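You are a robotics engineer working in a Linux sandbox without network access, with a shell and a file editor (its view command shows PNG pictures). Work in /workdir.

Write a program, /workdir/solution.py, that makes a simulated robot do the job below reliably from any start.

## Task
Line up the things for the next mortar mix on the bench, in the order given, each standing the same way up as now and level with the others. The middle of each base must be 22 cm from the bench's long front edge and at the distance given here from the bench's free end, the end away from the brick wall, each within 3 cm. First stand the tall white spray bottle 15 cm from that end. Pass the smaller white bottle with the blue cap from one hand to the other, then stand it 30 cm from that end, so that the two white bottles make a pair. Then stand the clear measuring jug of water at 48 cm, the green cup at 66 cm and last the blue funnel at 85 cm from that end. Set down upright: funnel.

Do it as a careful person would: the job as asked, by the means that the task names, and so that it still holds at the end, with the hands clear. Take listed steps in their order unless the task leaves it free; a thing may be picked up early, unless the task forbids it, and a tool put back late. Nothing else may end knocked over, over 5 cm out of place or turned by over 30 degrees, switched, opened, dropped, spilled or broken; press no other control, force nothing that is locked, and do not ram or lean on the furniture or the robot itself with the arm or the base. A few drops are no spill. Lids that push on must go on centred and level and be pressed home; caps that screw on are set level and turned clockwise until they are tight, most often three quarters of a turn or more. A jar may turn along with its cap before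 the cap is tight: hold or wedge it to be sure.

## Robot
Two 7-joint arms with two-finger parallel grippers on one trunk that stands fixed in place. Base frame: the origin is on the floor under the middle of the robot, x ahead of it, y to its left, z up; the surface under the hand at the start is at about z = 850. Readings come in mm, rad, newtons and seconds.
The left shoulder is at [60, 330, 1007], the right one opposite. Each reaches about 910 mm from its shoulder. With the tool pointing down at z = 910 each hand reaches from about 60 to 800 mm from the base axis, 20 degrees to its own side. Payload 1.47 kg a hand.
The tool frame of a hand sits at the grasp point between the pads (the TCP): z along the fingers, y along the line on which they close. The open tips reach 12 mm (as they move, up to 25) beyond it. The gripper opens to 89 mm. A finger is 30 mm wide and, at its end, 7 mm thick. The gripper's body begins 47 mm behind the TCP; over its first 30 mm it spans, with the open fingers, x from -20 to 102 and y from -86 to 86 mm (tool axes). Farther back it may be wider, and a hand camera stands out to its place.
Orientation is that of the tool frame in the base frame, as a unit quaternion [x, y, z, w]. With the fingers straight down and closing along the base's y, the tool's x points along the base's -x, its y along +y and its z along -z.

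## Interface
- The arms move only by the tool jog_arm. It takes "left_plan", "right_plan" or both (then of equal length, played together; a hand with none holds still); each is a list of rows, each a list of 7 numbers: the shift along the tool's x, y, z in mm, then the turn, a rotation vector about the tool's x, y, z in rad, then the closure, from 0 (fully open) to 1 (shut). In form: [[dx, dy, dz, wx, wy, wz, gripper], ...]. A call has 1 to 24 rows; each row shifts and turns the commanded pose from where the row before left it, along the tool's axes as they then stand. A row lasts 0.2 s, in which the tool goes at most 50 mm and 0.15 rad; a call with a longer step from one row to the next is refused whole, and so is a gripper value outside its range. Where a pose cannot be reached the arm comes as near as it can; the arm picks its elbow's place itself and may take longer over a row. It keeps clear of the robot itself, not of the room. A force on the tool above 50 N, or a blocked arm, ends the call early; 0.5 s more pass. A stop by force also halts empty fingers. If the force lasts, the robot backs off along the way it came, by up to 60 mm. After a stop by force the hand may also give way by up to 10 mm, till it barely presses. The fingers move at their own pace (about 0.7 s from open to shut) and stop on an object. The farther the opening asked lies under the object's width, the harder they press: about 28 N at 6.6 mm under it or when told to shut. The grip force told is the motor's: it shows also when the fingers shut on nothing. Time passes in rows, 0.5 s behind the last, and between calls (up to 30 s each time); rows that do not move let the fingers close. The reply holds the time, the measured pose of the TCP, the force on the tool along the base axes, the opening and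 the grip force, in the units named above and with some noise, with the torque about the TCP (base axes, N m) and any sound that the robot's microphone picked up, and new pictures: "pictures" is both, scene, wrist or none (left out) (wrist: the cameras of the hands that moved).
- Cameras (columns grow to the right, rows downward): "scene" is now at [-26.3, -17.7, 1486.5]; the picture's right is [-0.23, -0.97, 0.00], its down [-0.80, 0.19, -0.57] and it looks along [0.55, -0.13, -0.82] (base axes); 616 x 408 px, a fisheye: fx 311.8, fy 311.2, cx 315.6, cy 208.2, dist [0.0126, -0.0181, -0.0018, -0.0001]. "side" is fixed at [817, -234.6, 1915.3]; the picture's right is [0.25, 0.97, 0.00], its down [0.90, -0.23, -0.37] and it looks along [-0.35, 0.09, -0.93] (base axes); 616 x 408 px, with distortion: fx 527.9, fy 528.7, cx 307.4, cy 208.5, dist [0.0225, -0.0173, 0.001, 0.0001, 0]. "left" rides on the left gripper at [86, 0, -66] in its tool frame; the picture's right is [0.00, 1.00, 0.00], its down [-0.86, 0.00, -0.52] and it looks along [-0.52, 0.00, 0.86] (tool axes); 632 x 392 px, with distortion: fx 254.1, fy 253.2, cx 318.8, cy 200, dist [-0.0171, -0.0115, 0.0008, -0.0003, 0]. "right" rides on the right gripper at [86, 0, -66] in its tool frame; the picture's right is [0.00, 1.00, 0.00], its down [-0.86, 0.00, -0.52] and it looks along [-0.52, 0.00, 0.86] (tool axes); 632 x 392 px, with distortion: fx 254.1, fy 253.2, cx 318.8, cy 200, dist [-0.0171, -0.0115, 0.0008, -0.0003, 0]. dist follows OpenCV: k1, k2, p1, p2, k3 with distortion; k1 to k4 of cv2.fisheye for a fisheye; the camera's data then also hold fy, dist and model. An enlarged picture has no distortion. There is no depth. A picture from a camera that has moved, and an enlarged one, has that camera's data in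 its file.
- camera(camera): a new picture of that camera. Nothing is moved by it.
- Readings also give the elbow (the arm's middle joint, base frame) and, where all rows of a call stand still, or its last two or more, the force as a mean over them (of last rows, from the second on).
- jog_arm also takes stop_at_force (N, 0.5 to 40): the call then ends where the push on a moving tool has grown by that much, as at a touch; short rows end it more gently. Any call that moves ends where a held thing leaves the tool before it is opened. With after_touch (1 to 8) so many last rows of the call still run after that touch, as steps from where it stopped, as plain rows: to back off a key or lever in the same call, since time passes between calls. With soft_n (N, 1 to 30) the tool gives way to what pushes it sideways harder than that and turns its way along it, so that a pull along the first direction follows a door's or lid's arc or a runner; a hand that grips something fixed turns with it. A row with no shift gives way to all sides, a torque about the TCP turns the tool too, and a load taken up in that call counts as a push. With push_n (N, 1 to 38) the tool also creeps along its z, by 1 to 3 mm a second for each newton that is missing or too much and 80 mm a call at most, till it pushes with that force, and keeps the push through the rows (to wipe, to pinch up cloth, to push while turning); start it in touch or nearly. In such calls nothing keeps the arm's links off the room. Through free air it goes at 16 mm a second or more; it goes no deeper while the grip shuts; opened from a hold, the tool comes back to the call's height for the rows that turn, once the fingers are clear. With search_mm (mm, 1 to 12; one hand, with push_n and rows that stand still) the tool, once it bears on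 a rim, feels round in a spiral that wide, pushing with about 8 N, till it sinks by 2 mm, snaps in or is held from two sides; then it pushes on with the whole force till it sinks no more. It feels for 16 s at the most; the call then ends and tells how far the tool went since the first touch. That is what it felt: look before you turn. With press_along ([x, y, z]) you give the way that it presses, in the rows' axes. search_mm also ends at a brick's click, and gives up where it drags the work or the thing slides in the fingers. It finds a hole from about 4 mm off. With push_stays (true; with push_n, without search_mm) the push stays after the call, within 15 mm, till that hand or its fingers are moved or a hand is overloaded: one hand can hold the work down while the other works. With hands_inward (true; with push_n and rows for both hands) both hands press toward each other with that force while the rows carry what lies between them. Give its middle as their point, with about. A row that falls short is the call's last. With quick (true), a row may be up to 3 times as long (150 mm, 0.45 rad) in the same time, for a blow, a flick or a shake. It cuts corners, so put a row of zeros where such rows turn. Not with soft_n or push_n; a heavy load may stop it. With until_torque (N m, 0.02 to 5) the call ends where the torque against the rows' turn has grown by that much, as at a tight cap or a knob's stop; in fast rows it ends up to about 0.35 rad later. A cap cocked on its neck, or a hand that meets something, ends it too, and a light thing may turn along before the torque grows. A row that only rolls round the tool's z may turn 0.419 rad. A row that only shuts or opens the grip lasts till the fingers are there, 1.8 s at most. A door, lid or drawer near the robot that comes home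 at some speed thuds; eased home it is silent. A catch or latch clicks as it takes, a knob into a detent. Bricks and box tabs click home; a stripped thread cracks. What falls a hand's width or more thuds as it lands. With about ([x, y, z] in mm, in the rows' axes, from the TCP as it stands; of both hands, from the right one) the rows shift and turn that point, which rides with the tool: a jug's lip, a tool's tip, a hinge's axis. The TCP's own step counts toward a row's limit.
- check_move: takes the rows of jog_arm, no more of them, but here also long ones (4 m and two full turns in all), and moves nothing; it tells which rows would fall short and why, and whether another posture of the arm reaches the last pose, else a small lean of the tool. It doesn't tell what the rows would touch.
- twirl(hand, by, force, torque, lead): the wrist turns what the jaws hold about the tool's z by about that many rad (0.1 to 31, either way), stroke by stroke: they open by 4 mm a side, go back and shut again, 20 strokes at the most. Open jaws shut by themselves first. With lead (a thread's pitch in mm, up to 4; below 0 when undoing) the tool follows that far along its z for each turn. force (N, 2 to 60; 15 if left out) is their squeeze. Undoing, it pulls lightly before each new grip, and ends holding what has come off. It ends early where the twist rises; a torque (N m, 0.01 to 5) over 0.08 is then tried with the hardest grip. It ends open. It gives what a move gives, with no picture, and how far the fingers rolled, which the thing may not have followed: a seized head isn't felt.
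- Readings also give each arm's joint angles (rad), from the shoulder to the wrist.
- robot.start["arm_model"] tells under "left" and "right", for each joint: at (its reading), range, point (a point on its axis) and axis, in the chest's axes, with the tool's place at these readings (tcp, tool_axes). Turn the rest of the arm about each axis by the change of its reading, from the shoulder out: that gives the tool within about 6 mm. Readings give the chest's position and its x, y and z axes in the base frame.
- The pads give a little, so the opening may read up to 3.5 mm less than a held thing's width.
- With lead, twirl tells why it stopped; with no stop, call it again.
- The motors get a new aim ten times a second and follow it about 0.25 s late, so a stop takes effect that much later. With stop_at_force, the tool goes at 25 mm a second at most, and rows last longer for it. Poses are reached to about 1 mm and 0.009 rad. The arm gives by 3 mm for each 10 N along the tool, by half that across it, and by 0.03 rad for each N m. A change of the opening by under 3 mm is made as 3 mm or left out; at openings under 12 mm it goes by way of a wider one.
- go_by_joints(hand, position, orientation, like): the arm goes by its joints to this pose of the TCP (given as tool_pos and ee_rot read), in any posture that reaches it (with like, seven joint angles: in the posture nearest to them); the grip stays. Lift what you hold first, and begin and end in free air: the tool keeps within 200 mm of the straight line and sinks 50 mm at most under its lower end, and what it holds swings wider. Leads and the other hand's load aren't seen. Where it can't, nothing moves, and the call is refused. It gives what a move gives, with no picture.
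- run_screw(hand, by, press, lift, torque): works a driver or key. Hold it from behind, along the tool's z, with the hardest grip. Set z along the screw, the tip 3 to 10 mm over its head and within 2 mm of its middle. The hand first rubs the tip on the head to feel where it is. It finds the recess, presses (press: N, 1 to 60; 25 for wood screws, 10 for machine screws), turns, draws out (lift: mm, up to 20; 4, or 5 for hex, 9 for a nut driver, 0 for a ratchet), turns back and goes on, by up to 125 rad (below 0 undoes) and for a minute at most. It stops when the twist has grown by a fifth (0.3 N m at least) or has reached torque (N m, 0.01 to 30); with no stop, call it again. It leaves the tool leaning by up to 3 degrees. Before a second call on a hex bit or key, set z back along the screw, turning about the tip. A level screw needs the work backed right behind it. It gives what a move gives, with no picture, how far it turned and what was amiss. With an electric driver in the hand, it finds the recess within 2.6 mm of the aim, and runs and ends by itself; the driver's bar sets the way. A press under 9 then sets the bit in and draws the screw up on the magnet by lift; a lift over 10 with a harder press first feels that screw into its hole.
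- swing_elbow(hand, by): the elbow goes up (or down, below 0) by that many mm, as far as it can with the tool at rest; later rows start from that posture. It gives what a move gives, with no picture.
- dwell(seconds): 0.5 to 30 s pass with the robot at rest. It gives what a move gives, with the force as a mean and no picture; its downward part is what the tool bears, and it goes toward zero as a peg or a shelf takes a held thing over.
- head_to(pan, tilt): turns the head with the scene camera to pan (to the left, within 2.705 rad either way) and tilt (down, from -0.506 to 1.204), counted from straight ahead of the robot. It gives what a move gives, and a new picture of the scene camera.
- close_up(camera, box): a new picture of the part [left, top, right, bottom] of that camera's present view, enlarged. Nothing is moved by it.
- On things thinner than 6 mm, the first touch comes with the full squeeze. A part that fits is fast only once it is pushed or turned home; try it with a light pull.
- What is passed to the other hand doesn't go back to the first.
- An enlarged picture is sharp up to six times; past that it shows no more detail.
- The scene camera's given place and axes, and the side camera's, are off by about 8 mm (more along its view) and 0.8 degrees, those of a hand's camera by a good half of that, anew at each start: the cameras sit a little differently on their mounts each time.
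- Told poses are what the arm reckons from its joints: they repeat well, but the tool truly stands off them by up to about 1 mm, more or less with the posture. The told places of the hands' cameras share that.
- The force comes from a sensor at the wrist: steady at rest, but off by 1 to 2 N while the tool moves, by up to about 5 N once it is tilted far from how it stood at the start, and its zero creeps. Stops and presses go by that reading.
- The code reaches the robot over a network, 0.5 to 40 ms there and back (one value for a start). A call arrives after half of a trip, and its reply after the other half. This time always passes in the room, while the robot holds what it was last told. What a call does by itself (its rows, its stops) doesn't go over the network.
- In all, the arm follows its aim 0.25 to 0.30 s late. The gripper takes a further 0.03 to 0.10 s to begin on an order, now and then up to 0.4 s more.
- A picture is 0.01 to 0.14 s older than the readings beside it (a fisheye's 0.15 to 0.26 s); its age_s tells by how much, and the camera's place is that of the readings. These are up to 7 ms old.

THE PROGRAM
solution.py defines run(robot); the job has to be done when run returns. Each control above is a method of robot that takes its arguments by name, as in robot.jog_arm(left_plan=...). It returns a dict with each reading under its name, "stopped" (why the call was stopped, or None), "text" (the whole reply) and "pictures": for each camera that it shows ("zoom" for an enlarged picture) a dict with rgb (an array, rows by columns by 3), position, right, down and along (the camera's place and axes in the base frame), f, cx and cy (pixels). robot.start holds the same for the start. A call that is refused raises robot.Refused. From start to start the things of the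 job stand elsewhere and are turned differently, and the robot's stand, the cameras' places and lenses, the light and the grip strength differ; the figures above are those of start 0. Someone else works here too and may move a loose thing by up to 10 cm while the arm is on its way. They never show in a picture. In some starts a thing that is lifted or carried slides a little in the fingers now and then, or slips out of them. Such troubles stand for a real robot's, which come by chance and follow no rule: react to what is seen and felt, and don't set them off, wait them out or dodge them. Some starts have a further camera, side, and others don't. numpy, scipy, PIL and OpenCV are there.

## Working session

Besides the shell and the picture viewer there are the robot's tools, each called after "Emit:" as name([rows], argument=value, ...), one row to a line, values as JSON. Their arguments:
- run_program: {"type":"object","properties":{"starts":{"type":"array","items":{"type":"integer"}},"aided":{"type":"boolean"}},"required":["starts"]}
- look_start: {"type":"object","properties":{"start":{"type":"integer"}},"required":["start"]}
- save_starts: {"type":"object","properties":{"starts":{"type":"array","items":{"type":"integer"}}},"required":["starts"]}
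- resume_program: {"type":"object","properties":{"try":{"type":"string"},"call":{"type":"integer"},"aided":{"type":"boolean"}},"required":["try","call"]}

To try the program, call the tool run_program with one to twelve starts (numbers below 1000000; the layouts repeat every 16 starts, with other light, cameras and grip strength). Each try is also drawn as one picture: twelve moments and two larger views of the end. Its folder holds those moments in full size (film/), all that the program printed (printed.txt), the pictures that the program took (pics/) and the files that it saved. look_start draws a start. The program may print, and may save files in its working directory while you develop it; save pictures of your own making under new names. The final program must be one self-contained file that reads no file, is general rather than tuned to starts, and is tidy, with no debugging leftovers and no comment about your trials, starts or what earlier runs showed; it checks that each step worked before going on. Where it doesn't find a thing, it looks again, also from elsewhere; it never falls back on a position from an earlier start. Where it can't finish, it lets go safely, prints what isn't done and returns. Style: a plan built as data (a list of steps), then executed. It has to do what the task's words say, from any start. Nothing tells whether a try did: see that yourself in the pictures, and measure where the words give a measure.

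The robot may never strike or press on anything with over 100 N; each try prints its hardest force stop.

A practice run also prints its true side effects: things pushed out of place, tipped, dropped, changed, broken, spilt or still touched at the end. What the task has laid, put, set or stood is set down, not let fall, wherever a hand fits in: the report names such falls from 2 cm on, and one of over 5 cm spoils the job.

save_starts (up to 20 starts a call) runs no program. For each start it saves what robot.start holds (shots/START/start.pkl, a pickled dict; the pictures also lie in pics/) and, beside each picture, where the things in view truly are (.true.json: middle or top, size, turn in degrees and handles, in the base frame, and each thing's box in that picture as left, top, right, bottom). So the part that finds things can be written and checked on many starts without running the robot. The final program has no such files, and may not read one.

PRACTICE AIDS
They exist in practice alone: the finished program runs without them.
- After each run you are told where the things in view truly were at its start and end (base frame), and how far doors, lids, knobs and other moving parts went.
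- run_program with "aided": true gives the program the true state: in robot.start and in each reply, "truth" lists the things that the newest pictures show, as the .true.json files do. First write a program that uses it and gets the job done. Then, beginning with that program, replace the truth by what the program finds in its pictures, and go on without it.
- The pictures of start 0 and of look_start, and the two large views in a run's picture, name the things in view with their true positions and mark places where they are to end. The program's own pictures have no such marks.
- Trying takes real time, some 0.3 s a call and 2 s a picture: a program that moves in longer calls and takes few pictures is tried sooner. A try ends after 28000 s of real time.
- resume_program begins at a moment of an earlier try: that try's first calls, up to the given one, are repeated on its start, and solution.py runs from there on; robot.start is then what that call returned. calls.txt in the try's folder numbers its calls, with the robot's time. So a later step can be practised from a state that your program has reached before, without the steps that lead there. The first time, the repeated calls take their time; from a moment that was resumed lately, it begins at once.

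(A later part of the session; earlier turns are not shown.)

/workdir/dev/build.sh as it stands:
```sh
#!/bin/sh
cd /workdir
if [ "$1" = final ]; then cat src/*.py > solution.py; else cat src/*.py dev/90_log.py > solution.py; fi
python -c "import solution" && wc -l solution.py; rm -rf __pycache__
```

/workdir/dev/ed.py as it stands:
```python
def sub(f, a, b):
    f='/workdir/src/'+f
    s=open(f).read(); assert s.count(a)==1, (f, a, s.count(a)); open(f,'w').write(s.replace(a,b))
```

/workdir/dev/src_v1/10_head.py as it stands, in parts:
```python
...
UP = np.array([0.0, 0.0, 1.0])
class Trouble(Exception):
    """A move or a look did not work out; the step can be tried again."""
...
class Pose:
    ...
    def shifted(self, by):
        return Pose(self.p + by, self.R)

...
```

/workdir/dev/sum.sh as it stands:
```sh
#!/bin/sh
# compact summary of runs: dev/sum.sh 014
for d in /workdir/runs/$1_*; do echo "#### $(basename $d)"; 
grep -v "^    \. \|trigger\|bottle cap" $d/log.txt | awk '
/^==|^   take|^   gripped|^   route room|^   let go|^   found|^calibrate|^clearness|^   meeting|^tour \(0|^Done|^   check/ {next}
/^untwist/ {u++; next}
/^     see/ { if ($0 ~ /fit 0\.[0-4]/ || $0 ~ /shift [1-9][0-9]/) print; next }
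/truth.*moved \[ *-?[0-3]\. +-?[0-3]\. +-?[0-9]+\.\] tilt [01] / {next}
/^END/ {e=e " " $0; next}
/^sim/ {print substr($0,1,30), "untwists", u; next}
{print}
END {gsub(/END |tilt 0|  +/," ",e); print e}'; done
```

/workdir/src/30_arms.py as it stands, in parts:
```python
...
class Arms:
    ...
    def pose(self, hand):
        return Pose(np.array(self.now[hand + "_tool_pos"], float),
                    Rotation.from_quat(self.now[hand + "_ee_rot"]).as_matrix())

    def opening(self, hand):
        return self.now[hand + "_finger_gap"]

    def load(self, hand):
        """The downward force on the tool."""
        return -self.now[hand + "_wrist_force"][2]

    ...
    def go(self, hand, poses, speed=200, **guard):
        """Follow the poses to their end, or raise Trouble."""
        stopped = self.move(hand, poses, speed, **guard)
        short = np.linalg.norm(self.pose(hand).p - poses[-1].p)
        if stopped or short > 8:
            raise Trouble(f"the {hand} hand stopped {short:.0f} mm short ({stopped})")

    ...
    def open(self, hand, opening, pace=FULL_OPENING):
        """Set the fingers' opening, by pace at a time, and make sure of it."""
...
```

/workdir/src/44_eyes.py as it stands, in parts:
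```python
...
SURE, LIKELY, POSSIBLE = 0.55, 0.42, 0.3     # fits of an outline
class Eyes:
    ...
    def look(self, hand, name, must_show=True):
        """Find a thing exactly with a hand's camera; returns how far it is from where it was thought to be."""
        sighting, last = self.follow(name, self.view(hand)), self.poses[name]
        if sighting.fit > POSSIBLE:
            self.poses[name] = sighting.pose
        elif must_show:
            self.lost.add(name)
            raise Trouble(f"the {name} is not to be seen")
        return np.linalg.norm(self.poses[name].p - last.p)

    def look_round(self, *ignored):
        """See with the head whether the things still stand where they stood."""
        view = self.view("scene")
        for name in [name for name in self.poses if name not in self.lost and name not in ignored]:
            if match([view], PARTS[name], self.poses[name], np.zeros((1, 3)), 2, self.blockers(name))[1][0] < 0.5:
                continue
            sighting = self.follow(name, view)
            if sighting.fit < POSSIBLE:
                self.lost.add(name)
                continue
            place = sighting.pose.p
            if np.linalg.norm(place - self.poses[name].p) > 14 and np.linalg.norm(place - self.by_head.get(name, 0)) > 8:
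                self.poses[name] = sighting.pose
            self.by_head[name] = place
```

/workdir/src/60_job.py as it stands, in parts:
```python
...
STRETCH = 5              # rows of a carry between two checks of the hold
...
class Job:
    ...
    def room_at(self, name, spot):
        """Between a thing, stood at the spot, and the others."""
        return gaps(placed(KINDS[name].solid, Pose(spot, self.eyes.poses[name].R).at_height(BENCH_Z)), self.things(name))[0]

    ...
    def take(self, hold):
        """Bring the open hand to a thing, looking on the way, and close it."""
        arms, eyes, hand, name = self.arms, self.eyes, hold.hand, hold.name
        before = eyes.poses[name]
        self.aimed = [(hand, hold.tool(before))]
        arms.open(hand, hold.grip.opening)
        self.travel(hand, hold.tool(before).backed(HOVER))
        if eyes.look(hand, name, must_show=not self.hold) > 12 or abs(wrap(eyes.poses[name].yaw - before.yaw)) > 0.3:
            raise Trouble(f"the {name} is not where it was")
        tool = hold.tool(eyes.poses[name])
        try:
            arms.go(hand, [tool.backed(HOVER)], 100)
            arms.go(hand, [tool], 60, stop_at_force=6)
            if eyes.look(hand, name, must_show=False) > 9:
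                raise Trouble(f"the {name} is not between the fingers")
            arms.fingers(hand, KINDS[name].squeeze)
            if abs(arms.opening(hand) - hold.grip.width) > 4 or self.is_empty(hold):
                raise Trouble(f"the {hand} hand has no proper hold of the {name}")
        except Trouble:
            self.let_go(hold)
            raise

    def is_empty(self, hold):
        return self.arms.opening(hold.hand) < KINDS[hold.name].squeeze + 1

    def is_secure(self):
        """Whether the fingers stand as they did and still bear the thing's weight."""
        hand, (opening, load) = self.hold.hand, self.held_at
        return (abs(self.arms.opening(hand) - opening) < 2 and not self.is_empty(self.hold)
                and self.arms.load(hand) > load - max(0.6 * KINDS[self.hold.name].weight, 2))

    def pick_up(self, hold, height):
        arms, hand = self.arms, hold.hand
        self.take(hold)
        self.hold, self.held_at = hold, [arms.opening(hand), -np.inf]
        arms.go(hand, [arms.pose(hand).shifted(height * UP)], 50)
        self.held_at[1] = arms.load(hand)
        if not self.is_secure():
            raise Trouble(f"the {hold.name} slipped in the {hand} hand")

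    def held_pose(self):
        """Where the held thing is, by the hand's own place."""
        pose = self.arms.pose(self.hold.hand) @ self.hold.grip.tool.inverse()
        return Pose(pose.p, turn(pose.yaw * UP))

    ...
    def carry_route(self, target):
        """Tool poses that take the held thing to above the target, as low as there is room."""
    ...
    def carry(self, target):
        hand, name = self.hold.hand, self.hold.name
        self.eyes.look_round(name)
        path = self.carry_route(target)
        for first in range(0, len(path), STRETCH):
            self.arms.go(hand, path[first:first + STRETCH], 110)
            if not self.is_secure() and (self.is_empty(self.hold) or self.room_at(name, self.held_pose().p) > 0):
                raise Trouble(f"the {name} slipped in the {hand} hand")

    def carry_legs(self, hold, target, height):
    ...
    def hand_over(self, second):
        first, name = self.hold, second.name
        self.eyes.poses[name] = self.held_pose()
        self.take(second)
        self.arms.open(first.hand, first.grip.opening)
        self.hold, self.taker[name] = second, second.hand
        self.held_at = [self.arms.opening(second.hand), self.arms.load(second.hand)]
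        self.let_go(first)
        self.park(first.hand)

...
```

```bash
cd /workdir; python - <<'EOF'
import sys; sys.path.insert(0,'dev')
from ed import sub
f='44_eyes.py'
sub(f,'''            if sighting.fit < POSSIBLE:
                self.lost.add(name)
                continue
            place = sighting.pose.p
            if np.linalg.norm(place - self.poses[name].p) > 14 and np.linalg.norm(place - self.by_head.get(name, 0)) > 8:
                self.poses[name] = sighting.pose
            self.by_head[name] = place''','''            if sighting.fit > POSSIBLE:
                place, earlier = sighting.pose.p, self.by_head.get(name, 0)
                if np.linalg.norm(place - self.poses[name].p) > 14 and np.linalg.norm(place - earlier) > 8:
                    self.poses[name] = sighting.pose
                self.by_head[name] = place
            elif sighting.seen > 0.65:
                self.lost.add(name)''')
f='60_job.py'
sub(f,'''                raise Trouble(f"the {name} is not between the fingers")
''','''                raise Trouble(f"the {name} is not between the fingers")
            self.check_hold()
''')
sub(f,'''    def pick_up(self, hold, height):
        arms, hand = self.arms, hold.hand
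        self.take(hold)
        self.hold, self.held_at = hold, [arms.opening(hand), -np.inf]
        arms.go(hand, [arms.pose(hand).shifted(height * UP)], 50)
        self.held_at[1] = arms.load(hand)
        if not self.is_secure():
            raise Trouble(f"the {hold.name} slipped in the {hand} hand")
''','''    def check_hold(self):
        if self.hold and not self.is_secure():
            raise Trouble(f"the {self.hold.name} slipped in the {self.hold.hand} hand")

    def pick_up(self, hold, height):
        arms, hand = self.arms, hold.hand
        self.take(hold)
        self.hold, self.held_at = hold, [arms.opening(hand), -np.inf]
        arms.go(hand, [arms.pose(hand).shifted(height * UP)], 50)
        self.held_at[1] = arms.load(hand)
''')
sub(f,'''        path = self.carry_route(target)
        for first in range(0, len(path), STRETCH):
            self.arms.go(hand, path[first:first + STRETCH], 110)
            if not self.is_secure() and (self.is_empty(self.hold) or self.room_at(name, self.held_pose().p) > 0):
                raise Trouble(f"the {name} slipped in the {hand} hand")
''','''        path = self.carry_route(target)
        for first in range(0, len(path), STRETCH):
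            if self.is_empty(self.hold) or self.room_at(name, self.held_pose().p) > 0:
                self.check_hold()
            self.arms.go(hand, path[first:first + STRETCH], 110)
''')
sub(f,'''        first, name = self.hold, second.name
        self.eyes.poses[name] = self.held_pose()
        self.take(second)
        self.arms.open(first.hand, first.grip.opening)
        self.hold, self.taker[name] = second, second.hand
        self.held_at = [self.arms.opening(second.hand), self.arms.load(second.hand)]
''','''        arms, first, name = self.arms, self.hold, second.name
        self.check_hold()
        self.eyes.poses[name] = self.held_pose()
        self.take(second)
        self.hold, self.held_at, self.taker[name] = second, [arms.opening(second.hand), -np.inf], second.hand
        arms.open(first.hand, first.grip.opening)
        self.held_at[1] = arms.load(second.hand)
''')
EOF
dev/build.sh
```

```text
1427 solution.py
```

Emit:
run_program(starts=[23,39,40,42,44,45,47,49], aided=true)

```text
start 23: the program ran to its end; ended at 230 s after 192 calls; force stops 0; side effects: none; picture: runs/016_start23/film.png
truly, at the start (base frame, mm): spray bottle middle [515.0, 225.0, 985.0], turned -90.0 degrees; front of the bench top [490.0, -350.0, 850.0], turned -90.0 degrees; plasticiser bottle middle [576.0, -305.0, 932.0], turned 163.0 degrees; measuring jug middle [646.0, -117.0, 922.0], turned -90.0 degrees; mixing cup middle [573.0, -452.0, 893.0], turned 18.0 degrees; funnel middle [440.0, -75.0, 912.0], turned -90.0 degrees; spray bottle trigger middle [515.0, 262.0, 1075.0], turned to -0.0 degrees (shut 0.0, open 20.0); bottle cap middle [576.0, -305.0, 1010.0], turned 163.0 degrees
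truly, at the end (base frame, mm): spray bottle middle [581.0, 401.0, 985.0], turned -90.0 degrees; front of the bench top [490.0, -350.0, 850.0], turned -90.0 degrees; plasticiser bottle middle [579.0, 249.0, 932.0], turned 164.0 degrees; measuring jug middle [579.0, 53.0, 922.0], turned -91.0 degrees; mixing cup middle [581.0, -113.0, 893.0], turned 20.0 degrees; funnel middle [583.0, -310.0, 912.0], turned -90.0 degrees; spray bottle trigger middle [581.0, 437.0, 1075.0], turned to -0.0 degrees (shut 0.0, open 20.0); bottle cap middle [579.0, 249.0, 1010.0], turned 164.0 degrees
truly, parts that move: spray bottle trigger turns from 0 (shut) to 20 (open) degrees: -0 at the start, -0 to -0 on the way, -0 at the end; bench scale tare button slides from 0 (shut) to 2 (open) mm: -0 at the start, -0 to -0 on the way, -0 at the end; belt speed dial turns from -60 (shut) to 60 (open) degrees: 0 at the start, 0 to 0 on the way, 0 at the end; belt direction switch turns from -40 (shut) to 40 (open) degrees: 40 at the start, 40 to 40 on the way, 40 at the end; agitator switch turns from -40 (shut) to 40 (open) degrees: -40 at the start, -40 to -40 on the way, -40 at the end; power isolator turns from -90 (shut) to 0 (open) degrees: 0 at the start, 0 to 0 on the way, 0 at the end; emergency stop slides from 0 (shut) to 8 (open) mm: 0 at the start, 0 to 0 on the way, 0 at the end; count reset button slides from 0 (shut) to 5 (open) mm: -0 at the start, -0 to -0 on the way, -0 at the end

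start 39: the program ran to its end; ended at 241 s after 215 calls; force stops 0; side effects: none; picture: runs/016_start39/film.png
truly, at the start (base frame, mm): spray bottle middle [515.0, 225.0, 985.0], turned -90.0 degrees; front of the bench top [490.0, -350.0, 850.0], turned -90.0 degrees; plasticiser bottle middle [576.0, -305.0, 932.0], turned 163.0 degrees; measuring jug middle [646.0, -117.0, 922.0], turned -90.0 degrees; mixing cup middle [573.0, -452.0, 893.0], turned 18.0 degrees; funnel middle [440.0, -75.0, 912.0], turned -90.0 degrees; spray bottle trigger middle [515.0, 262.0, 1075.0], turned to -0.0 degrees (shut 0.0, open 20.0); bottle cap middle [576.0, -305.0, 1010.0], turned 163.0 degrees
truly, at the end (base frame, mm): spray bottle middle [576.0, 401.0, 985.0], turned -92.0 degrees; front of the bench top [490.0, -350.0, 850.0], turned -90.0 degrees; plasticiser bottle middle [578.0, 251.0, 932.0], turned 167.0 degrees; measuring jug middle [577.0, 55.0, 922.0], turned -91.0 degrees; mixing cup middle [578.0, -110.0, 893.0], turned 17.0 degrees; funnel middle [581.0, -309.0, 912.0], turned -88.0 degrees; spray bottle trigger middle [577.0, 438.0, 1075.0], turned to -0.0 degrees (shut 0.0, open 20.0); bottle cap middle [578.0, 251.0, 1010.0], turned 167.0 degrees
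truly, parts that move: spray bottle trigger turns from 0 (shut) to 20 (open) degrees: -0 at the start, -0 to -0 on the way, -0 at the end; bench scale tare button slides from 0 (shut) to 2 (open) mm: -0 at the start, -0 to -0 on the way, -0 at the end; belt speed dial turns from -60 (shut) to 60 (open) degrees: 0 at the start, 0 to 0 on the way, 0 at the end; belt direction switch turns from -40 (shut) to 40 (open) degrees: 40 at the start, 40 to 40 on the way, 40 at the end; agitator switch turns from -40 (shut) to 40 (open) degrees: -40 at the start, -40 to -40 on the way, -40 at the end; emergency stop slides from 0 (shut) to 8 (open) mm: 0 at the start, 0 to 0 on the way, 0 at the end; power isolator turns from -90 (shut) to 0 (open) degrees: 0 at the start, 0 to 0 on the way, 0 at the end; count reset button slides from 0 (shut) to 5 (open) mm: -0 at the start, -0 to -0 on the way, -0 at the end

start 40: the program ran to its end; ended at 220 s after 179 calls; force stops 0; side effects: none; picture: runs/016_start40/film.png
truly, at the start (base frame, mm): spray bottle middle [491.0, 5.0, 985.0], turned -90.0 degrees; front of the bench top [440.0, -450.0, 850.0], turned -90.0 degrees; plasticiser bottle middle [359.0, -461.0, 932.0], turned 88.0 degrees; measuring jug middle [655.0, -196.0, 922.0], turned -90.0 degrees; mixing cup middle [513.0, -565.0, 893.0], turned 33.0 degrees; funnel middle [390.0, -152.0, 912.0], turned -90.0 degrees; spray bottle trigger middle [491.0, 41.0, 1075.0], turned to -0.0 degrees (shut 0.0, open 20.0); bottle cap middle [359.0, -461.0, 1010.0], turned 88.0 degrees; bench scale tare button middle [716.0, 50.0, 914.0], slid to -0.0 (shut 0.0, open 2.0)
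truly, at the end (base frame, mm): spray bottle middle [528.0, 300.0, 985.0], turned -90.0 degrees; front of the bench top [440.0, -450.0, 850.0], turned -90.0 degrees; plasticiser bottle middle [529.0, 150.0, 932.0], turned 88.0 degrees; measuring jug middle [527.0, -45.0, 922.0], turned -90.0 degrees; mixing cup middle [528.0, -211.0, 893.0], turned 35.0 degrees; funnel middle [530.0, -408.0, 912.0], turned -90.0 degrees; spray bottle trigger middle [528.0, 337.0, 1075.0], turned to -0.0 degrees (shut 0.0, open 20.0); bottle cap middle [529.0, 150.0, 1010.0], turned 88.0 degrees
truly, parts that move: spray bottle trigger turns from 0 (shut) to 20 (open) degrees: -0 at the start, -0 to -0 on the way, -0 at the end; bench scale tare button slides from 0 (shut) to 2 (open) mm: -0 at the start, -0 to -0 on the way, -0 at the end; power isolator turns from -90 (shut) to 0 (open) degrees: 0 at the start, 0 to 0 on the way, 0 at the end; belt direction switch turns from -40 (shut) to 40 (open) degrees: 40 at the start, 40 to 40 on the way, 40 at the end; start button slides from 0 (shut) to 5 (open) mm: -0 at the start, -0 to -0 on the way, -0 at the end; stop button slides from 0 (shut) to 5 (open) mm: -0 at the start, -0 to -0 on the way, -0 at the end; belt speed dial turns from -60 (shut) to 60 (open) degrees: 0 at the start, 0 to 0 on the way, 0 at the end; mortar pump slides from 0 (shut) to 35 (open) mm: -0 at the start, -0 to -0 on the way, -0 at the end

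start 42: the program ran to its end; ended at 238 s after 195 calls; force stops 0; side effects: none; picture: runs/016_start42/film.png
truly, at the start (base frame, mm): spray bottle middle [626.0, 197.0, 985.0], turned -90.0 degrees; front of the bench top [540.0, -350.0, 850.0], turned -90.0 degrees; plasticiser bottle middle [632.0, -235.0, 932.0], turned 105.0 degrees; measuring jug middle [779.0, -110.0, 922.0], turned -90.0 degrees; mixing cup middle [562.0, -398.0, 893.0], turned -51.0 degrees; funnel middle [480.0, -51.0, 912.0], turned 94.0 degrees; bottle cap middle [632.0, -235.0, 1010.0], turned 105.0 degrees
truly, at the end (base frame, mm): spray bottle middle [628.0, 399.0, 985.0], turned -90.0 degrees; front of the bench top [540.0, -350.0, 850.0], turned -90.0 degrees; plasticiser bottle middle [629.0, 248.0, 932.0], turned 105.0 degrees; measuring jug middle [629.0, 55.0, 922.0], turned -90.0 degrees; mixing cup middle [628.0, -115.0, 893.0], turned -54.0 degrees; funnel middle [630.0, -291.0, 912.0], turned 94.0 degrees; spray bottle trigger middle [628.0, 436.0, 1075.0], turned to -0.0 degrees (shut 0.0, open 20.0); bottle cap middle [629.0, 248.0, 1010.0], turned 105.0 degrees
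truly, parts that move: spray bottle trigger turns from 0 (shut) to 20 (open) degrees: -0 at the start, -0 to -0 on the way, -0 at the end; bench scale tare button slides from 0 (shut) to 2 (open) mm: -0 at the start, -0 to -0 on the way, -0 at the end; belt direction switch turns from -40 (shut) to 40 (open) degrees: 40 at the start, 40 to 40 on the way, 40 at the end; belt speed dial turns from -60 (shut) to 60 (open) degrees: 0 at the start, 0 to 0 on the way, 0 at the end; power isolator turns from -90 (shut) to 0 (open) degrees: 0 at the start, 0 to 0 on the way, 0 at the end; agitator switch turns from -40 (shut) to 40 (open) degrees: -40 at the start, -40 to -40 on the way, -40 at the end; stop button slides from 0 (shut) to 5 (open) mm: -0 at the start, -0 to -0 on the way, -0 at the end; count reset button slides from 0 (shut) to 5 (open) mm: -0 at the start, -0 to -0 on the way, -0 at the end

start 44: the program ran to its end; ended at 256 s after 212 calls; force stops 1, the hardest at 50 N; side effects: none; picture: runs/016_start44/film.png
truly, at the start (base frame, mm): spray bottle middle [476.0, 72.0, 985.0], turned -90.0 degrees; front of the bench top [490.0, -450.0, 850.0], turned -90.0 degrees; plasticiser bottle middle [434.0, -462.0, 932.0], turned 95.0 degrees; measuring jug middle [697.0, -227.0, 922.0], turned -90.0 degrees; mixing cup middle [585.0, -576.0, 893.0], turned 72.0 degrees; funnel middle [440.0, -165.0, 912.0], turned -90.0 degrees; spray bottle trigger middle [476.0, 109.0, 1075.0], turned to -0.0 degrees (shut 0.0, open 20.0); bottle cap middle [434.0, -462.0, 1010.0], turned 95.0 degrees
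truly, at the end (base frame, mm): spray bottle middle [582.0, 303.0, 985.0], turned -90.0 degrees; front of the bench top [490.0, -450.0, 850.0], turned -90.0 degrees; plasticiser bottle middle [580.0, 150.0, 932.0], turned 102.0 degrees; measuring jug middle [579.0, -45.0, 922.0], turned -89.0 degrees; mixing cup middle [581.0, -214.0, 893.0], turned 72.0 degrees; funnel middle [580.0, -411.0, 912.0], turned -90.0 degrees; spray bottle trigger middle [582.0, 340.0, 1075.0], turned to -0.0 degrees (shut 0.0, open 20.0); bottle cap middle [580.0, 150.0, 1010.0], turned 102.0 degrees
truly, parts that move: spray bottle trigger turns from 0 (shut) to 20 (open) degrees: -0 at the start, -0 to -0 on the way, -0 at the end; bench scale tare button slides from 0 (shut) to 2 (open) mm: -0 at the start, -0 to -0 on the way, -0 at the end; belt direction switch turns from -40 (shut) to 40 (open) degrees: 40 at the start, 40 to 40 on the way, 40 at the end; power isolator turns from -90 (shut) to 0 (open) degrees: 0 at the start, 0 to 0 on the way, 0 at the end; belt speed dial turns from -60 (shut) to 60 (open) degrees: 0 at the start, 0 to 0 on the way, 0 at the end; start button slides from 0 (shut) to 5 (open) mm: -0 at the start, -0 to -0 on the way, -0 at the end; stop button slides from 0 (shut) to 5 (open) mm: -0 at the start, -0 to -0 on the way, -0 at the end; count reset button slides from 0 (shut) to 5 (open) mm: -0 at the start, -0 to -0 on the way, -0 at the end

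start 45: the program ran to its end; ended at 228 s after 178 calls; force stops 0; side effects: none; picture: runs/016_start45/film.png
truly, at the start (base frame, mm): spray bottle middle [457.0, 62.0, 985.0], turned -90.0 degrees; front of the bench top [490.0, -450.0, 850.0], turned -90.0 degrees; plasticiser bottle middle [552.0, -404.0, 932.0], turned 83.0 degrees; measuring jug middle [669.0, -274.0, 922.0], turned -90.0 degrees; mixing cup middle [512.0, -610.0, 893.0], turned 126.0 degrees; funnel middle [440.0, -171.0, 912.0], turned -90.0 degrees; bottle cap middle [552.0, -404.0, 1010.0], turned 83.0 degrees; spray bottle trigger middle [457.0, 98.0, 1075.0], turned to -0.0 degrees (shut 0.0, open 20.0)
truly, at the end (base frame, mm): spray bottle middle [578.0, 300.0, 985.0], turned -90.0 degrees; front of the bench top [490.0, -450.0, 850.0], turned -90.0 degrees; plasticiser bottle middle [577.0, 151.0, 932.0], turned 83.0 degrees; measuring jug middle [574.0, -44.0, 922.0], turned -92.0 degrees; mixing cup middle [578.0, -212.0, 893.0], turned 129.0 degrees; funnel middle [580.0, -408.0, 912.0], turned -90.0 degrees; spray bottle trigger middle [578.0, 337.0, 1075.0], turned to -0.0 degrees (shut 0.0, open 20.0); bottle cap middle [577.0, 151.0, 1010.0], turned 83.0 degrees
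truly, parts that move: spray bottle trigger turns from 0 (shut) to 20 (open) degrees: -0 at the start, -0 to -0 on the way, -0 at the end; bench scale tare button slides from 0 (shut) to 2 (open) mm: -0 at the start, -0 to -0 on the way, -0 at the end; belt speed dial turns from -60 (shut) to 60 (open) degrees: 0 at the start, 0 to 0 on the way, 0 at the end; belt direction switch turns from -40 (shut) to 40 (open) degrees: 40 at the start, 40 to 40 on the way, 40 at the end; agitator switch turns from -40 (shut) to 40 (open) degrees: -40 at the start, -40 to -40 on the way, -40 at the end; emergency stop slides from 0 (shut) to 8 (open) mm: 0 at the start, 0 to 0 on the way, 0 at the end; power isolator turns from -90 (shut) to 0 (open) degrees: 0 at the start, 0 to 0 on the way, 0 at the end; count reset button slides from 0 (shut) to 5 (open) mm: -0 at the start, -0 to -0 on the way, -0 at the end

start 47: the program ran to its end; ended at 218 s after 174 calls; force stops 0; side effects: none; picture: runs/016_start47/film.png
truly, at the start (base frame, mm): spray bottle middle [496.0, 270.0, 985.0], turned -90.0 degrees; front of the bench top [490.0, -400.0, 850.0], turned -90.0 degrees; plasticiser bottle middle [426.0, -487.0, 932.0], turned 125.0 degrees; measuring jug middle [654.0, -221.0, 922.0], turned -90.0 degrees; mixing cup middle [442.0, -366.0, 893.0], turned 97.0 degrees; funnel middle [415.0, -172.0, 912.0], turned 89.0 degrees; spray bottle trigger middle [496.0, 307.0, 1075.0], turned to -0.0 degrees (shut 0.0, open 20.0); bottle cap middle [426.0, -487.0, 1010.0], turned 125.0 degrees
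truly, at the end (base frame, mm): spray bottle middle [582.0, 352.0, 985.0], turned -90.0 degrees; front of the bench top [490.0, -400.0, 850.0], turned -90.0 degrees; plasticiser bottle middle [580.0, 200.0, 932.0], turned 126.0 degrees; measuring jug middle [579.0, 5.0, 922.0], turned -89.0 degrees; mixing cup middle [580.0, -163.0, 893.0], turned 95.0 degrees; funnel middle [582.0, -340.0, 912.0], turned 89.0 degrees; spray bottle trigger middle [582.0, 388.0, 1075.0], turned to -0.0 degrees (shut 0.0, open 20.0); bottle cap middle [580.0, 200.0, 1010.0], turned 126.0 degrees
truly, parts that move: spray bottle trigger turns from 0 (shut) to 20 (open) degrees: -0 at the start, -0 to -0 on the way, -0 at the end; bench scale tare button slides from 0 (shut) to 2 (open) mm: -0 at the start, -0 to -0 on the way, -0 at the end; agitator switch turns from -40 (shut) to 40 (open) degrees: -40 at the start, -40 to -40 on the way, -40 at the end; belt speed dial turns from -60 (shut) to 60 (open) degrees: 0 at the start, 0 to 0 on the way, 0 at the end; emergency stop slides from 0 (shut) to 8 (open) mm: 0 at the start, 0 to 0 on the way, 0 at the end; belt direction switch turns from -40 (shut) to 40 (open) degrees: 40 at the start, 40 to 40 on the way, 40 at the end; count reset button slides from 0 (shut) to 5 (open) mm: -0 at the start, -0 to -0 on the way, -0 at the end; power isolator turns from -90 (shut) to 0 (open) degrees: 0 at the start, 0 to 0 on the way, 0 at the end

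start 49: the program ran to its end; ended at 222 s after 176 calls; force stops 0; side effects: none; picture: runs/016_start49/film.png
truly, at the start (base frame, mm): spray bottle middle [498.0, 94.0, 985.0], turned -90.0 degrees; front of the bench top [490.0, -400.0, 850.0], turned -90.0 degrees; plasticiser bottle middle [410.0, -271.0, 932.0], turned -112.0 degrees; measuring jug middle [678.0, -188.0, 922.0], turned -90.0 degrees; mixing cup middle [566.0, -541.0, 893.0], turned 124.0 degrees; funnel middle [440.0, -130.0, 912.0], turned -90.0 degrees; spray bottle trigger middle [498.0, 131.0, 1075.0], turned to -0.0 degrees (shut 0.0, open 20.0); bottle cap middle [410.0, -271.0, 1010.0], turned -112.0 degrees
truly, at the end (base frame, mm): spray bottle middle [579.0, 352.0, 985.0], turned -90.0 degrees; front of the bench top [490.0, -400.0, 850.0], turned -90.0 degrees; plasticiser bottle middle [579.0, 199.0, 932.0], turned -109.0 degrees; measuring jug middle [577.0, 7.0, 922.0], turned -90.0 degrees; mixing cup middle [581.0, -160.0, 893.0], turned 133.0 degrees; funnel middle [581.0, -359.0, 912.0], turned -90.0 degrees; spray bottle trigger middle [579.0, 388.0, 1075.0], turned to -0.0 degrees (shut 0.0, open 20.0); bottle cap middle [579.0, 199.0, 1010.0], turned -109.0 degrees
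truly, parts that move: spray bottle trigger turns from 0 (shut) to 20 (open) degrees: -0 at the start, -0 to -0 on the way, -0 at the end; bench scale tare button slides from 0 (shut) to 2 (open) mm: -0 at the start, -0 to -0 on the way, -0 at the end; power isolator turns from -90 (shut) to 0 (open) degrees: 0 at the start, 0 to 0 on the way, 0 at the end; belt direction switch turns from -40 (shut) to 40 (open) degrees: 40 at the start, 40 to 40 on the way, 40 at the end; start button slides from 0 (shut) to 5 (open) mm: -0 at the start, -0 to -0 on the way, -0 at the end; belt speed dial turns from -60 (shut) to 60 (open) degrees: 0 at the start, 0 to 0 on the way, 0 at the end; stop button slides from 0 (shut) to 5 (open) mm: -0 at the start, -0 to -0 on the way, -0 at the end; agitator switch turns from -40 (shut) to 40 (open) degrees: -40 at the start, -40 to -40 on the way, -40 at the end
```

```bash
cd /workdir; dev/sum.sh 016
```

```text
#### 016_start23
bench (array([-0.4, -2.1,  0. ]), np.float64(0.15))
     see 77 small bottle left fit 0.49 seen 1.5 shift 2 err [1. 0. 1.] 0
      * truth jug moved [-9. -2. 18.] tilt 11 z [854.0, 1026.0] t 147.4
      * truth jug moved [9. 3. 7.] tilt 2 z [873.0, 1021.0] t 147.4
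jug: the jug slipped in the right hand
     see 150 cup right fit 0.49 seen 1.7 shift 1 err [-1.  1.  0.] 0
sim 230.1 real 558 cpu 34 {'he untwists 2
  spray bottle [ 1. -2. 0.]    small bottle [-1. -1. 0.]    jug [-1. -3. 0.]    cup [ 1. -3. 0.]    funnel [3. 0. 0.]  
#### 016_start39
bench (array([-3.9, -1.1,  0. ]), np.float64(0.3))
      * truth spray bottle moved [  6.  57. -26.] tilt 7 z [847.0, 1129.0] t 65.2
spray bottle: the spray bottle slipped in the left hand
      * truth spray bottle moved [-13. -12.  -3.] tilt 0 z [850.0, 1120.0] t 69.3
     see 46 spray bottle left fit 0.73 seen 1.6 shift 46 err [1. 0. 0.] 0
     see 98 small bottle left fit 0.44 seen 1.4 shift 1 err [1. 2. 1.] 0
sim 240.7 real 567 cpu 35 {'he untwists 2
  spray bottle [-4. -1. 0.]    small bottle [-2. 1. 0.]    jug [-3. -1. 0.]    cup [-2. 0. 0.]    funnel [1. 1. 0.]  
#### 016_start40
bench (array([-1.,  1.,  0.]), np.float64(0.0))
     see 136 cup right fit 0.49 seen 1.7 shift 1 err [-1.  0.  0.] 0
sim 220.0 real 512 cpu 34 {'he untwists 2
  spray bottle [-2. -2. 0.]    small bottle [-1. 0. 0.]    jug [-3. -0. 0.]    cup [-2. -1. 0.]    funnel [0. 2. 0.]  
#### 016_start42
bench (array([-1., -3.,  0.]), np.float64(0.0))
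     see 97 small bottle left fit 0.45 seen 1.3 shift 3 err [-0.  0.  2.] 0
sim 238.2 real 574 cpu 33 {'he untwists 2
  spray bottle [-2. -4. 0.]    small bottle [-1. -2. 0.]    jug [-1. -0. 0.]    cup [-2. -5. 0.]    funnel [ 1. -1. 0.]  
#### 016_start44
bench (array([ 1., -1.,  0.]), np.float64(0.0))
   STOP 62 stopped in row 4 (right hand): the held thing left the tool; the commanded pose is now the measured one
small bottle: the right hand stopped 1 mm short (stopped in row 4 (right hand): the held thing left the tool; the commanded pose is now the measured one)
     see 67 small bottle right fit 0.73 seen 0.9 shift 15 err [-0. -1.  0.] 0
     see 82 cup scene fit 0.41 seen 0.5 shift 1 err [ 1. -1.  0.] 0
     see 96 small bottle left fit 0.43 seen 1.5 shift 2 err [1. 0. 1.] 0
   STOP 161 stopped in row 7 (right hand): the force on the tool passed its limit at 50 N (the readings are from after the stop); the commanded pose is now the measured one
funnel: the funnel slipped in the right hand
sim 255.6 real 636 cpu 40 {'he untwists 2
  spray bottle [2. 0. 0.]    small bottle [0. 0. 0.]    jug [-1. -1. 0.]    cup [ 1. -4. 0.]    funnel [ 0. -1. 0.]  
#### 016_start45
bench (array([-2.2, -0.1,  0. ]), np.float64(0.15))
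     see 110 jug right fit 0.49 seen 1.6 shift 2 err [-0. -1.  0.] -3
     see 134 cup right fit 0.48 seen 1.6 shift 1 err [ 1. -1.  0.] 0
     see 164 cup scene fit 0.35 seen 0.6 shift 0 err [1. 0. 0.] 0
sim 227.4 real 529 cpu 34 {'he untwists 2
  spray bottle [-2. -2. 0.]    small bottle [-3. 1. 0.]    jug [-5. 0. 0.]    cup [-2. -2. 0.]    funnel [0. 2. 0.]  
#### 016_start47
bench (array([ 1., -1.,  0.]), np.float64(0.0))
sim 217.6 real 534 cpu 33 {'he untwists 2
  spray bottle [ 2. -0. 0.]    small bottle [0. 0. 0.]    jug [-1. -1. 0.]    cup [ 0. -3. 0.]    funnel [2. 0. 0.]  
#### 016_start49
bench (array([-1., -1.,  0.]), np.float64(0.0))
sim 221.6 real 541 cpu 33 {'he untwists 2
  spray bottle [-1. -0. 0.]    small bottle [-1. -1. 0.]    jug [-3. 2. 0.]    cup [1. 0. 0.]    funnel [1. 1. 0.]  
```

```bash
cd /workdir; g(){ grep -v "trigger\|bottle cap" runs/016_start$1/log.txt | cut -c1-160; }; g 44 | sed -n '/== funnel/,$p' | head -34; echo; g 39 | sed -n '/== spray/,/== small/p' | head -22; echo; g 23 | sed -n '/== jug/,/== cup/p' | head -20; echo; g 42 | sed -n '/== spray/,/take/p' | head -12
```

```text
== funnel call 167 t 212.8
   take right az 15 cost 0.0 [  0.   0. 102.] at [ 441. -155.  850.]
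     see 172 funnel right fit 0.78 seen 0.8 shift 1 err [ 0. -1.  0.] 0
     see 175 funnel right fit 0.72 seen 0.8 shift 0 err [ 0. -1.  0.] 0
   gripped 176 18.0 28.1 [0.2, 0.0, 2.0] [ 0.7 -0.2 -0.3  2.2 -0.   1.   0.2]
    . 177 t 225.5 right [ 440. -156.  982.] F [0.0, -0.1, 0.1] gap 15.8 27.8 in-hand err [  1.  -0. -25.]
   route room 40 corners 5
funnel: the funnel slipped in the right hand
      * truth funnel moved [ 0.  0. -5.] tilt 0 z [850.0, 975.0] t 227.0
   let go 181 right [ 441. -156.  976.] [-0.5, 0.0, 0.3] 15.8
     see 185 funnel right fit 0.74 seen 0.7 shift 1 err [0. 0. 0.] 0
== funnel call 187 t 231.9
   take right az 15 cost 0.0 [  0.   0. 102.] at [ 441. -157.  850.]
     see 191 funnel right fit 0.78 seen 0.8 shift 1 err [ 0. -1.  0.] 0
     see 194 funnel right fit 0.73 seen 0.8 shift 1 err [-1. -1.  0.] 0
   gripped 195 18.0 28.3 [-0.2, 0.0, 0.1] [ 0.7 -0.2 -0.2  2.3 -0.   1.   0.2]
    . 196 t 239.9 right [ 441. -158.  981.] F [-0.2, 0.1, -0.4] gap 18.0 27.8 in-hand err [-1. -0.  1.]
   route room 39 corners 5
    . 200 t 241.8 right [ 431. -230.  982.] F [-0.1, 0.3, -0.2] gap 18.0 27.9 in-hand err [-0. -0.  0.]
    . 201 t 243.4 right [ 461. -308.  981.] F [-0.1, 0.1, 0.0] gap 18.0 28.0 in-hand err [-1.  0.  0.]
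    . 202 t 244.9 right [ 525. -366.  981.] F [-0.3, 0.4, 0.3] gap 18.0 27.5 in-hand err [-0. -0.  0.]
    . 203 t 246.4 right [ 580. -401.  981.] F [-0.5, 0.3, -0.6] gap 18.0 27.7 in-hand err [-1.  0.  0.]
      * truth funnel moved [  0.   0. -29.] tilt 0 z [850.0, 975.0] t 248.7
   let go 204 right [ 581. -401.  952.] [0.0, 0.0, 0.5] 18.0
     see 208 funnel right fit 0.77 seen 0.8 shift 0 err [ 1. -0.  0.] 0
Done: stand the spray bottle
Done: pass the small bottle
Done: stand the jug
Done: stand the cup
Done: stand the funnel
END spray bottle [2. 0. 0.] tilt 0
END small bottle [0. 0. 0.] tilt 0
END jug [-1. -1.  0.] tilt 0
END cup [ 1. -4.  0.] tilt 0

== spray bottle call 26 t 32.1
   take left az -90 cost 0.0 [  0.   0. 258.] at [515. 223. 850.]
     see 31 spray bottle left fit 0.77 seen 0.7 shift 1 err [-0.  1.  0.] 0
     see 34 spray bottle left fit 0.69 seen 0.7 shift 1 err [-1.  1.  0.] 0
   gripped 35 24.0 28.2 [-0.1, 0.0, 0.0] [ 0.2 -0.   0.   1.7 -0.   1.5 -1.3]
    . 36 t 63.3 left [ 515.  224. 1138.] F [-0.7, -0.1, -8.3] gap 24.0 27.4 in-hand err [-1. -2. -1.]
   route room 189 corners 2
      * truth spray bottle moved [  6.  57. -26.] tilt 7 z [847.0, 1129.0] t 65.2
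    . 40 t 65.2 left [ 533.  309. 1142.] F [-0.9, -1.7, 4.2] gap 24.0 27.4 in-hand err [-13. -28. -37.]
spray bottle: the spray bottle slipped in the left hand
   let go 41 left [ 533.  310. 1142.] [-0.4, -0.9, -1.3] 24.0
      * truth spray bottle moved [-13. -12.  -3.] tilt 0 z [850.0, 1120.0] t 69.3
     see 46 spray bottle left fit 0.73 seen 1.6 shift 46 err [1. 0. 0.] 0
== spray bottle call 48 t 70.5
   take left az -92 cost 0.0 [  0.   0. 258.] at [508. 270. 850.]
     see 52 spray bottle left fit 0.78 seen 0.7 shift 1 err [-0.  0.  0.] 0
     see 55 spray bottle left fit 0.66 seen 0.7 shift 0 err [-0.  0.  0.] 0
   gripped 56 24.0 27.9 [0.3, 0.0, 0.0] [ 0.1 -0.1 -0.   1.7 -0.   1.5 -1.5]
    . 57 t 79.3 left [ 506.  271. 1138.] F [0.3, 0.3, -0.6] gap 24.0 28.0 in-hand err [ -0.  -1. -30.]
   route room 231 corners 2
    . 61 t 81.2 left [ 550.  348. 1138.] F [-1.2, -1.9, -0.1] gap 24.0 27.7 in-hand err [  0.  -1. -30.]
    . 62 t 82.5 left [ 577.  400. 1138.] F [-1.3, -0.9, -0.2] gap 24.0 28.3 in-hand err [ -0.  -1. -30.]

== jug call 99 t 131.8
   take right az 105 cost 0.0 [-55. -15. 123.] at [ 645. -102.  850.]
     see 106 jug right fit 0.65 seen 0.9 shift 1 err [0. 1. 0.] 0
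     see 109 jug right fit 0.59 seen 0.7 shift 2 err [-1. -1.  0.] 0
   gripped 110 5.2 27.5 [-1.1, 0.0, 0.6] [ 0.6  0.3 -0.3  1.7  0.1  1.1 -1.5]
      * truth jug moved [-9. -2. 18.] tilt 11 z [854.0, 1026.0] t 147.4
    . 111 t 147.4 right [ 592. -116. 1002.] F [0.3, -0.1, -4.8] gap 11.2 5.7 in-hand err [ -9.  -4. -25.]
   route room 43 corners 4
      * truth jug moved [9. 3. 7.] tilt 2 z [873.0, 1021.0] t 147.4
jug: the jug slipped in the right hand
      * truth jug moved [  0.   0. -24.] tilt 1 z [850.0, 997.0] t 149.5
   let go 114 right [ 592. -116.  979.] [0.0, -0.1, -3.6] 5.2
     see 118 jug right fit 0.63 seen 0.9 shift 2 err [-1. -0.  0.] -0
== jug call 120 t 154.8
   take right az 105 cost 0.0 [-55. -15. 123.] at [ 643. -103.  850.]
     see 124 jug right fit 0.65 seen 0.9 shift 0 err [-1. -0.  0.] -0
     see 127 jug right fit 0.61 seen 0.6 shift 1 err [-1. -1.  0.] 12
   gripped 128 5.6 27.5 [0.1, -0.3, 0.1] [ 0.6  0.3 -0.2  1.7  0.1  1.1 -1.5]
    . 129 t 162.9 right [ 588. -118. 1002.] F [0.0, -0.1, -4.7] gap 5.6 27.2 in-hand err [-1. -1. -3.]
   route room 40 corners 4

== spray bottle call 26 t 35.6
   take left az -90 cost 0.6 [  0.   0. 258.] at [626. 193. 850.]
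== spray bottle call 49 t 79.1
   take left az -90 cost 0.8999999999999999 [  0.   0. 258.] at [498. 305. 850.]
```

```bash
cd /workdir; g(){ grep -v "trigger\|bottle cap" runs/016_start$1/log.txt | cut -c1-190; }; g 44 | sed -n '/== cup/,/== funnel/p' | head -34; sed -n 159,163p runs/016_start44/calls.txt; g 42 | sed -n '/== spray/,/== small/p' | head -40
```

```text
== cup call 144 t 187.7
   take right az -45 cost 0.0 [-34. -34.  66.] at [ 587. -577.  850.]
     see 148 cup right fit 0.67 seen 0.9 shift 3 err [0. 1. 0.] 0
     see 151 cup right fit 0.63 seen 0.9 shift 0 err [0. 1. 0.] 0
   gripped 152 4.7 26.9 [-1.3, 0.4, 3.6] [ 0.1  0.4 -0.7  1.7  0.5  1.1 -0.1]
    . 153 t 200.9 right [ 552. -608.  946.] F [-0.4, -0.1, -0.5] gap 4.3 26.5 in-hand err [-0. -2. -1.]
   route room 30 corners 1
    . 157 t 202.8 right [ 550. -512.  946.] F [-0.1, 0.6, -0.4] gap 4.3 26.6 in-hand err [-0. -2. -1.]
    . 158 t 204.3 right [ 549. -418.  946.] F [-0.6, -0.1, -0.1] gap 4.3 26.3 in-hand err [-1. -2. -1.]
    . 159 t 205.9 right [ 548. -320.  946.] F [-0.1, -0.1, -0.3] gap 4.3 26.0 in-hand err [-1. -2. -1.]
    . 160 t 207.4 right [ 547. -245.  946.] F [0.1, 0.0, -0.5] gap 4.3 25.7 in-hand err [-0. -3. -1.]
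      * truth cup moved [  1.   1. -27.] tilt 0 z [853.0, 939.0] t 209.5
   STOP 161 stopped in row 7 (right hand): the force on the tool passed its limit at 50 N (the readings are from after the stop); the commanded pose is now the measured one
   let go 161 right [ 548. -245.  918.] [-0.3, 0.0, 0.3] 4.7
      * truth cup moved [ 0. -1. -3.] tilt 0 z [850.0, 935.0] t 211.6
     see 165 cup right fit 0.67 seen 0.9 shift 1 err [-1.  2.  0.] 0
== funnel call 167 t 212.8
159 205.9 s jog_arm
160 207.4 s jog_arm
161 209.5 s jog_arm
162 211.6 s jog_arm
163 211.6 s check_move
== spray bottle call 26 t 35.6
   take left az -90 cost 0.6 [  0.   0. 258.] at [626. 193. 850.]
     see 31 spray bottle left fit 0.71 seen 0.7 shift 3 err [1. 2. 0.] 0
     see 34 spray bottle left fit 0.76 seen 0.5 shift 3 err [-1. -0.  0.] 0
   gripped 35 23.9 27.8 [-0.8, -0.4, -0.4] [ 0.2  0.4 -0.2  1.2  0.3  1.6 -1.5]
    . 36 t 67.3 left [ 627.  195. 1137.] F [-0.1, 0.0, -8.3] gap 23.9 28.1 in-hand err [-1. -2.  0.]
   route room 184 corners 2
    . 40 t 69.3 left [ 563.  260. 1137.] F [-0.3, -1.0, -8.4] gap 23.9 27.6 in-hand err [-1. -2.  0.]
    . 41 t 70.8 left [ 499.  307. 1137.] F [0.1, 0.2, -8.3] gap 23.9 28.1 in-hand err [-1. -2. -0.]
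    . 42 t 71.6 left [ 499.  307. 1137.] F [-0.1, 0.0, -7.9] gap 23.9 27.7 in-hand err [-1. -2.  0.]
      * truth spray bottle moved [ -1.   0. -29.] tilt 0 z [850.0, 1120.0] t 73.8
   let go 43 left [ 499.  306. 1108.] [0.0, 0.2, -6.3] 23.9
     see 47 spray bottle left fit 0.75 seen 0.7 shift 3 err [-0. -0.  0.] 0
== spray bottle call 49 t 79.1
   take left az -90 cost 0.8999999999999999 [  0.   0. 258.] at [498. 305. 850.]
     see 53 spray bottle left fit 0.78 seen 0.8 shift 3 err [-0.  3.  0.] 0
     see 56 spray bottle left fit 0.69 seen 0.7 shift 2 err [-0.  1.  0.] 0
   gripped 57 23.9 27.7 [0.5, 0.4, 0.1] [ 0.2 -0.1 -0.   1.8 -0.3  1.5 -1.4]
    . 58 t 87.9 left [ 497.  308. 1138.] F [-0.5, -0.1, -7.8] gap 23.9 27.7 in-hand err [-0. -2.  0.]
   route room 238 corners 2
    . 62 t 89.9 left [ 564.  366. 1138.] F [-0.1, -0.7, -7.4] gap 23.9 28.0 in-hand err [-0. -1. -0.]
    . 63 t 91.4 left [ 629.  398. 1137.] F [0.0, -0.4, -7.9] gap 23.9 27.5 in-hand err [ 0. -1. -1.]
      * truth spray bottle moved [  0.  -1. -29.] tilt 0 z [850.0, 1120.0] t 93.6
   let go 64 left [ 629.  398. 1108.] [-0.2, -0.1, -5.7] 23.9
     see 68 spray bottle left fit 0.74 seen 0.8 shift 2 err [-0. -1.  0.] 1
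== small bottle call 70 t 98.7
```

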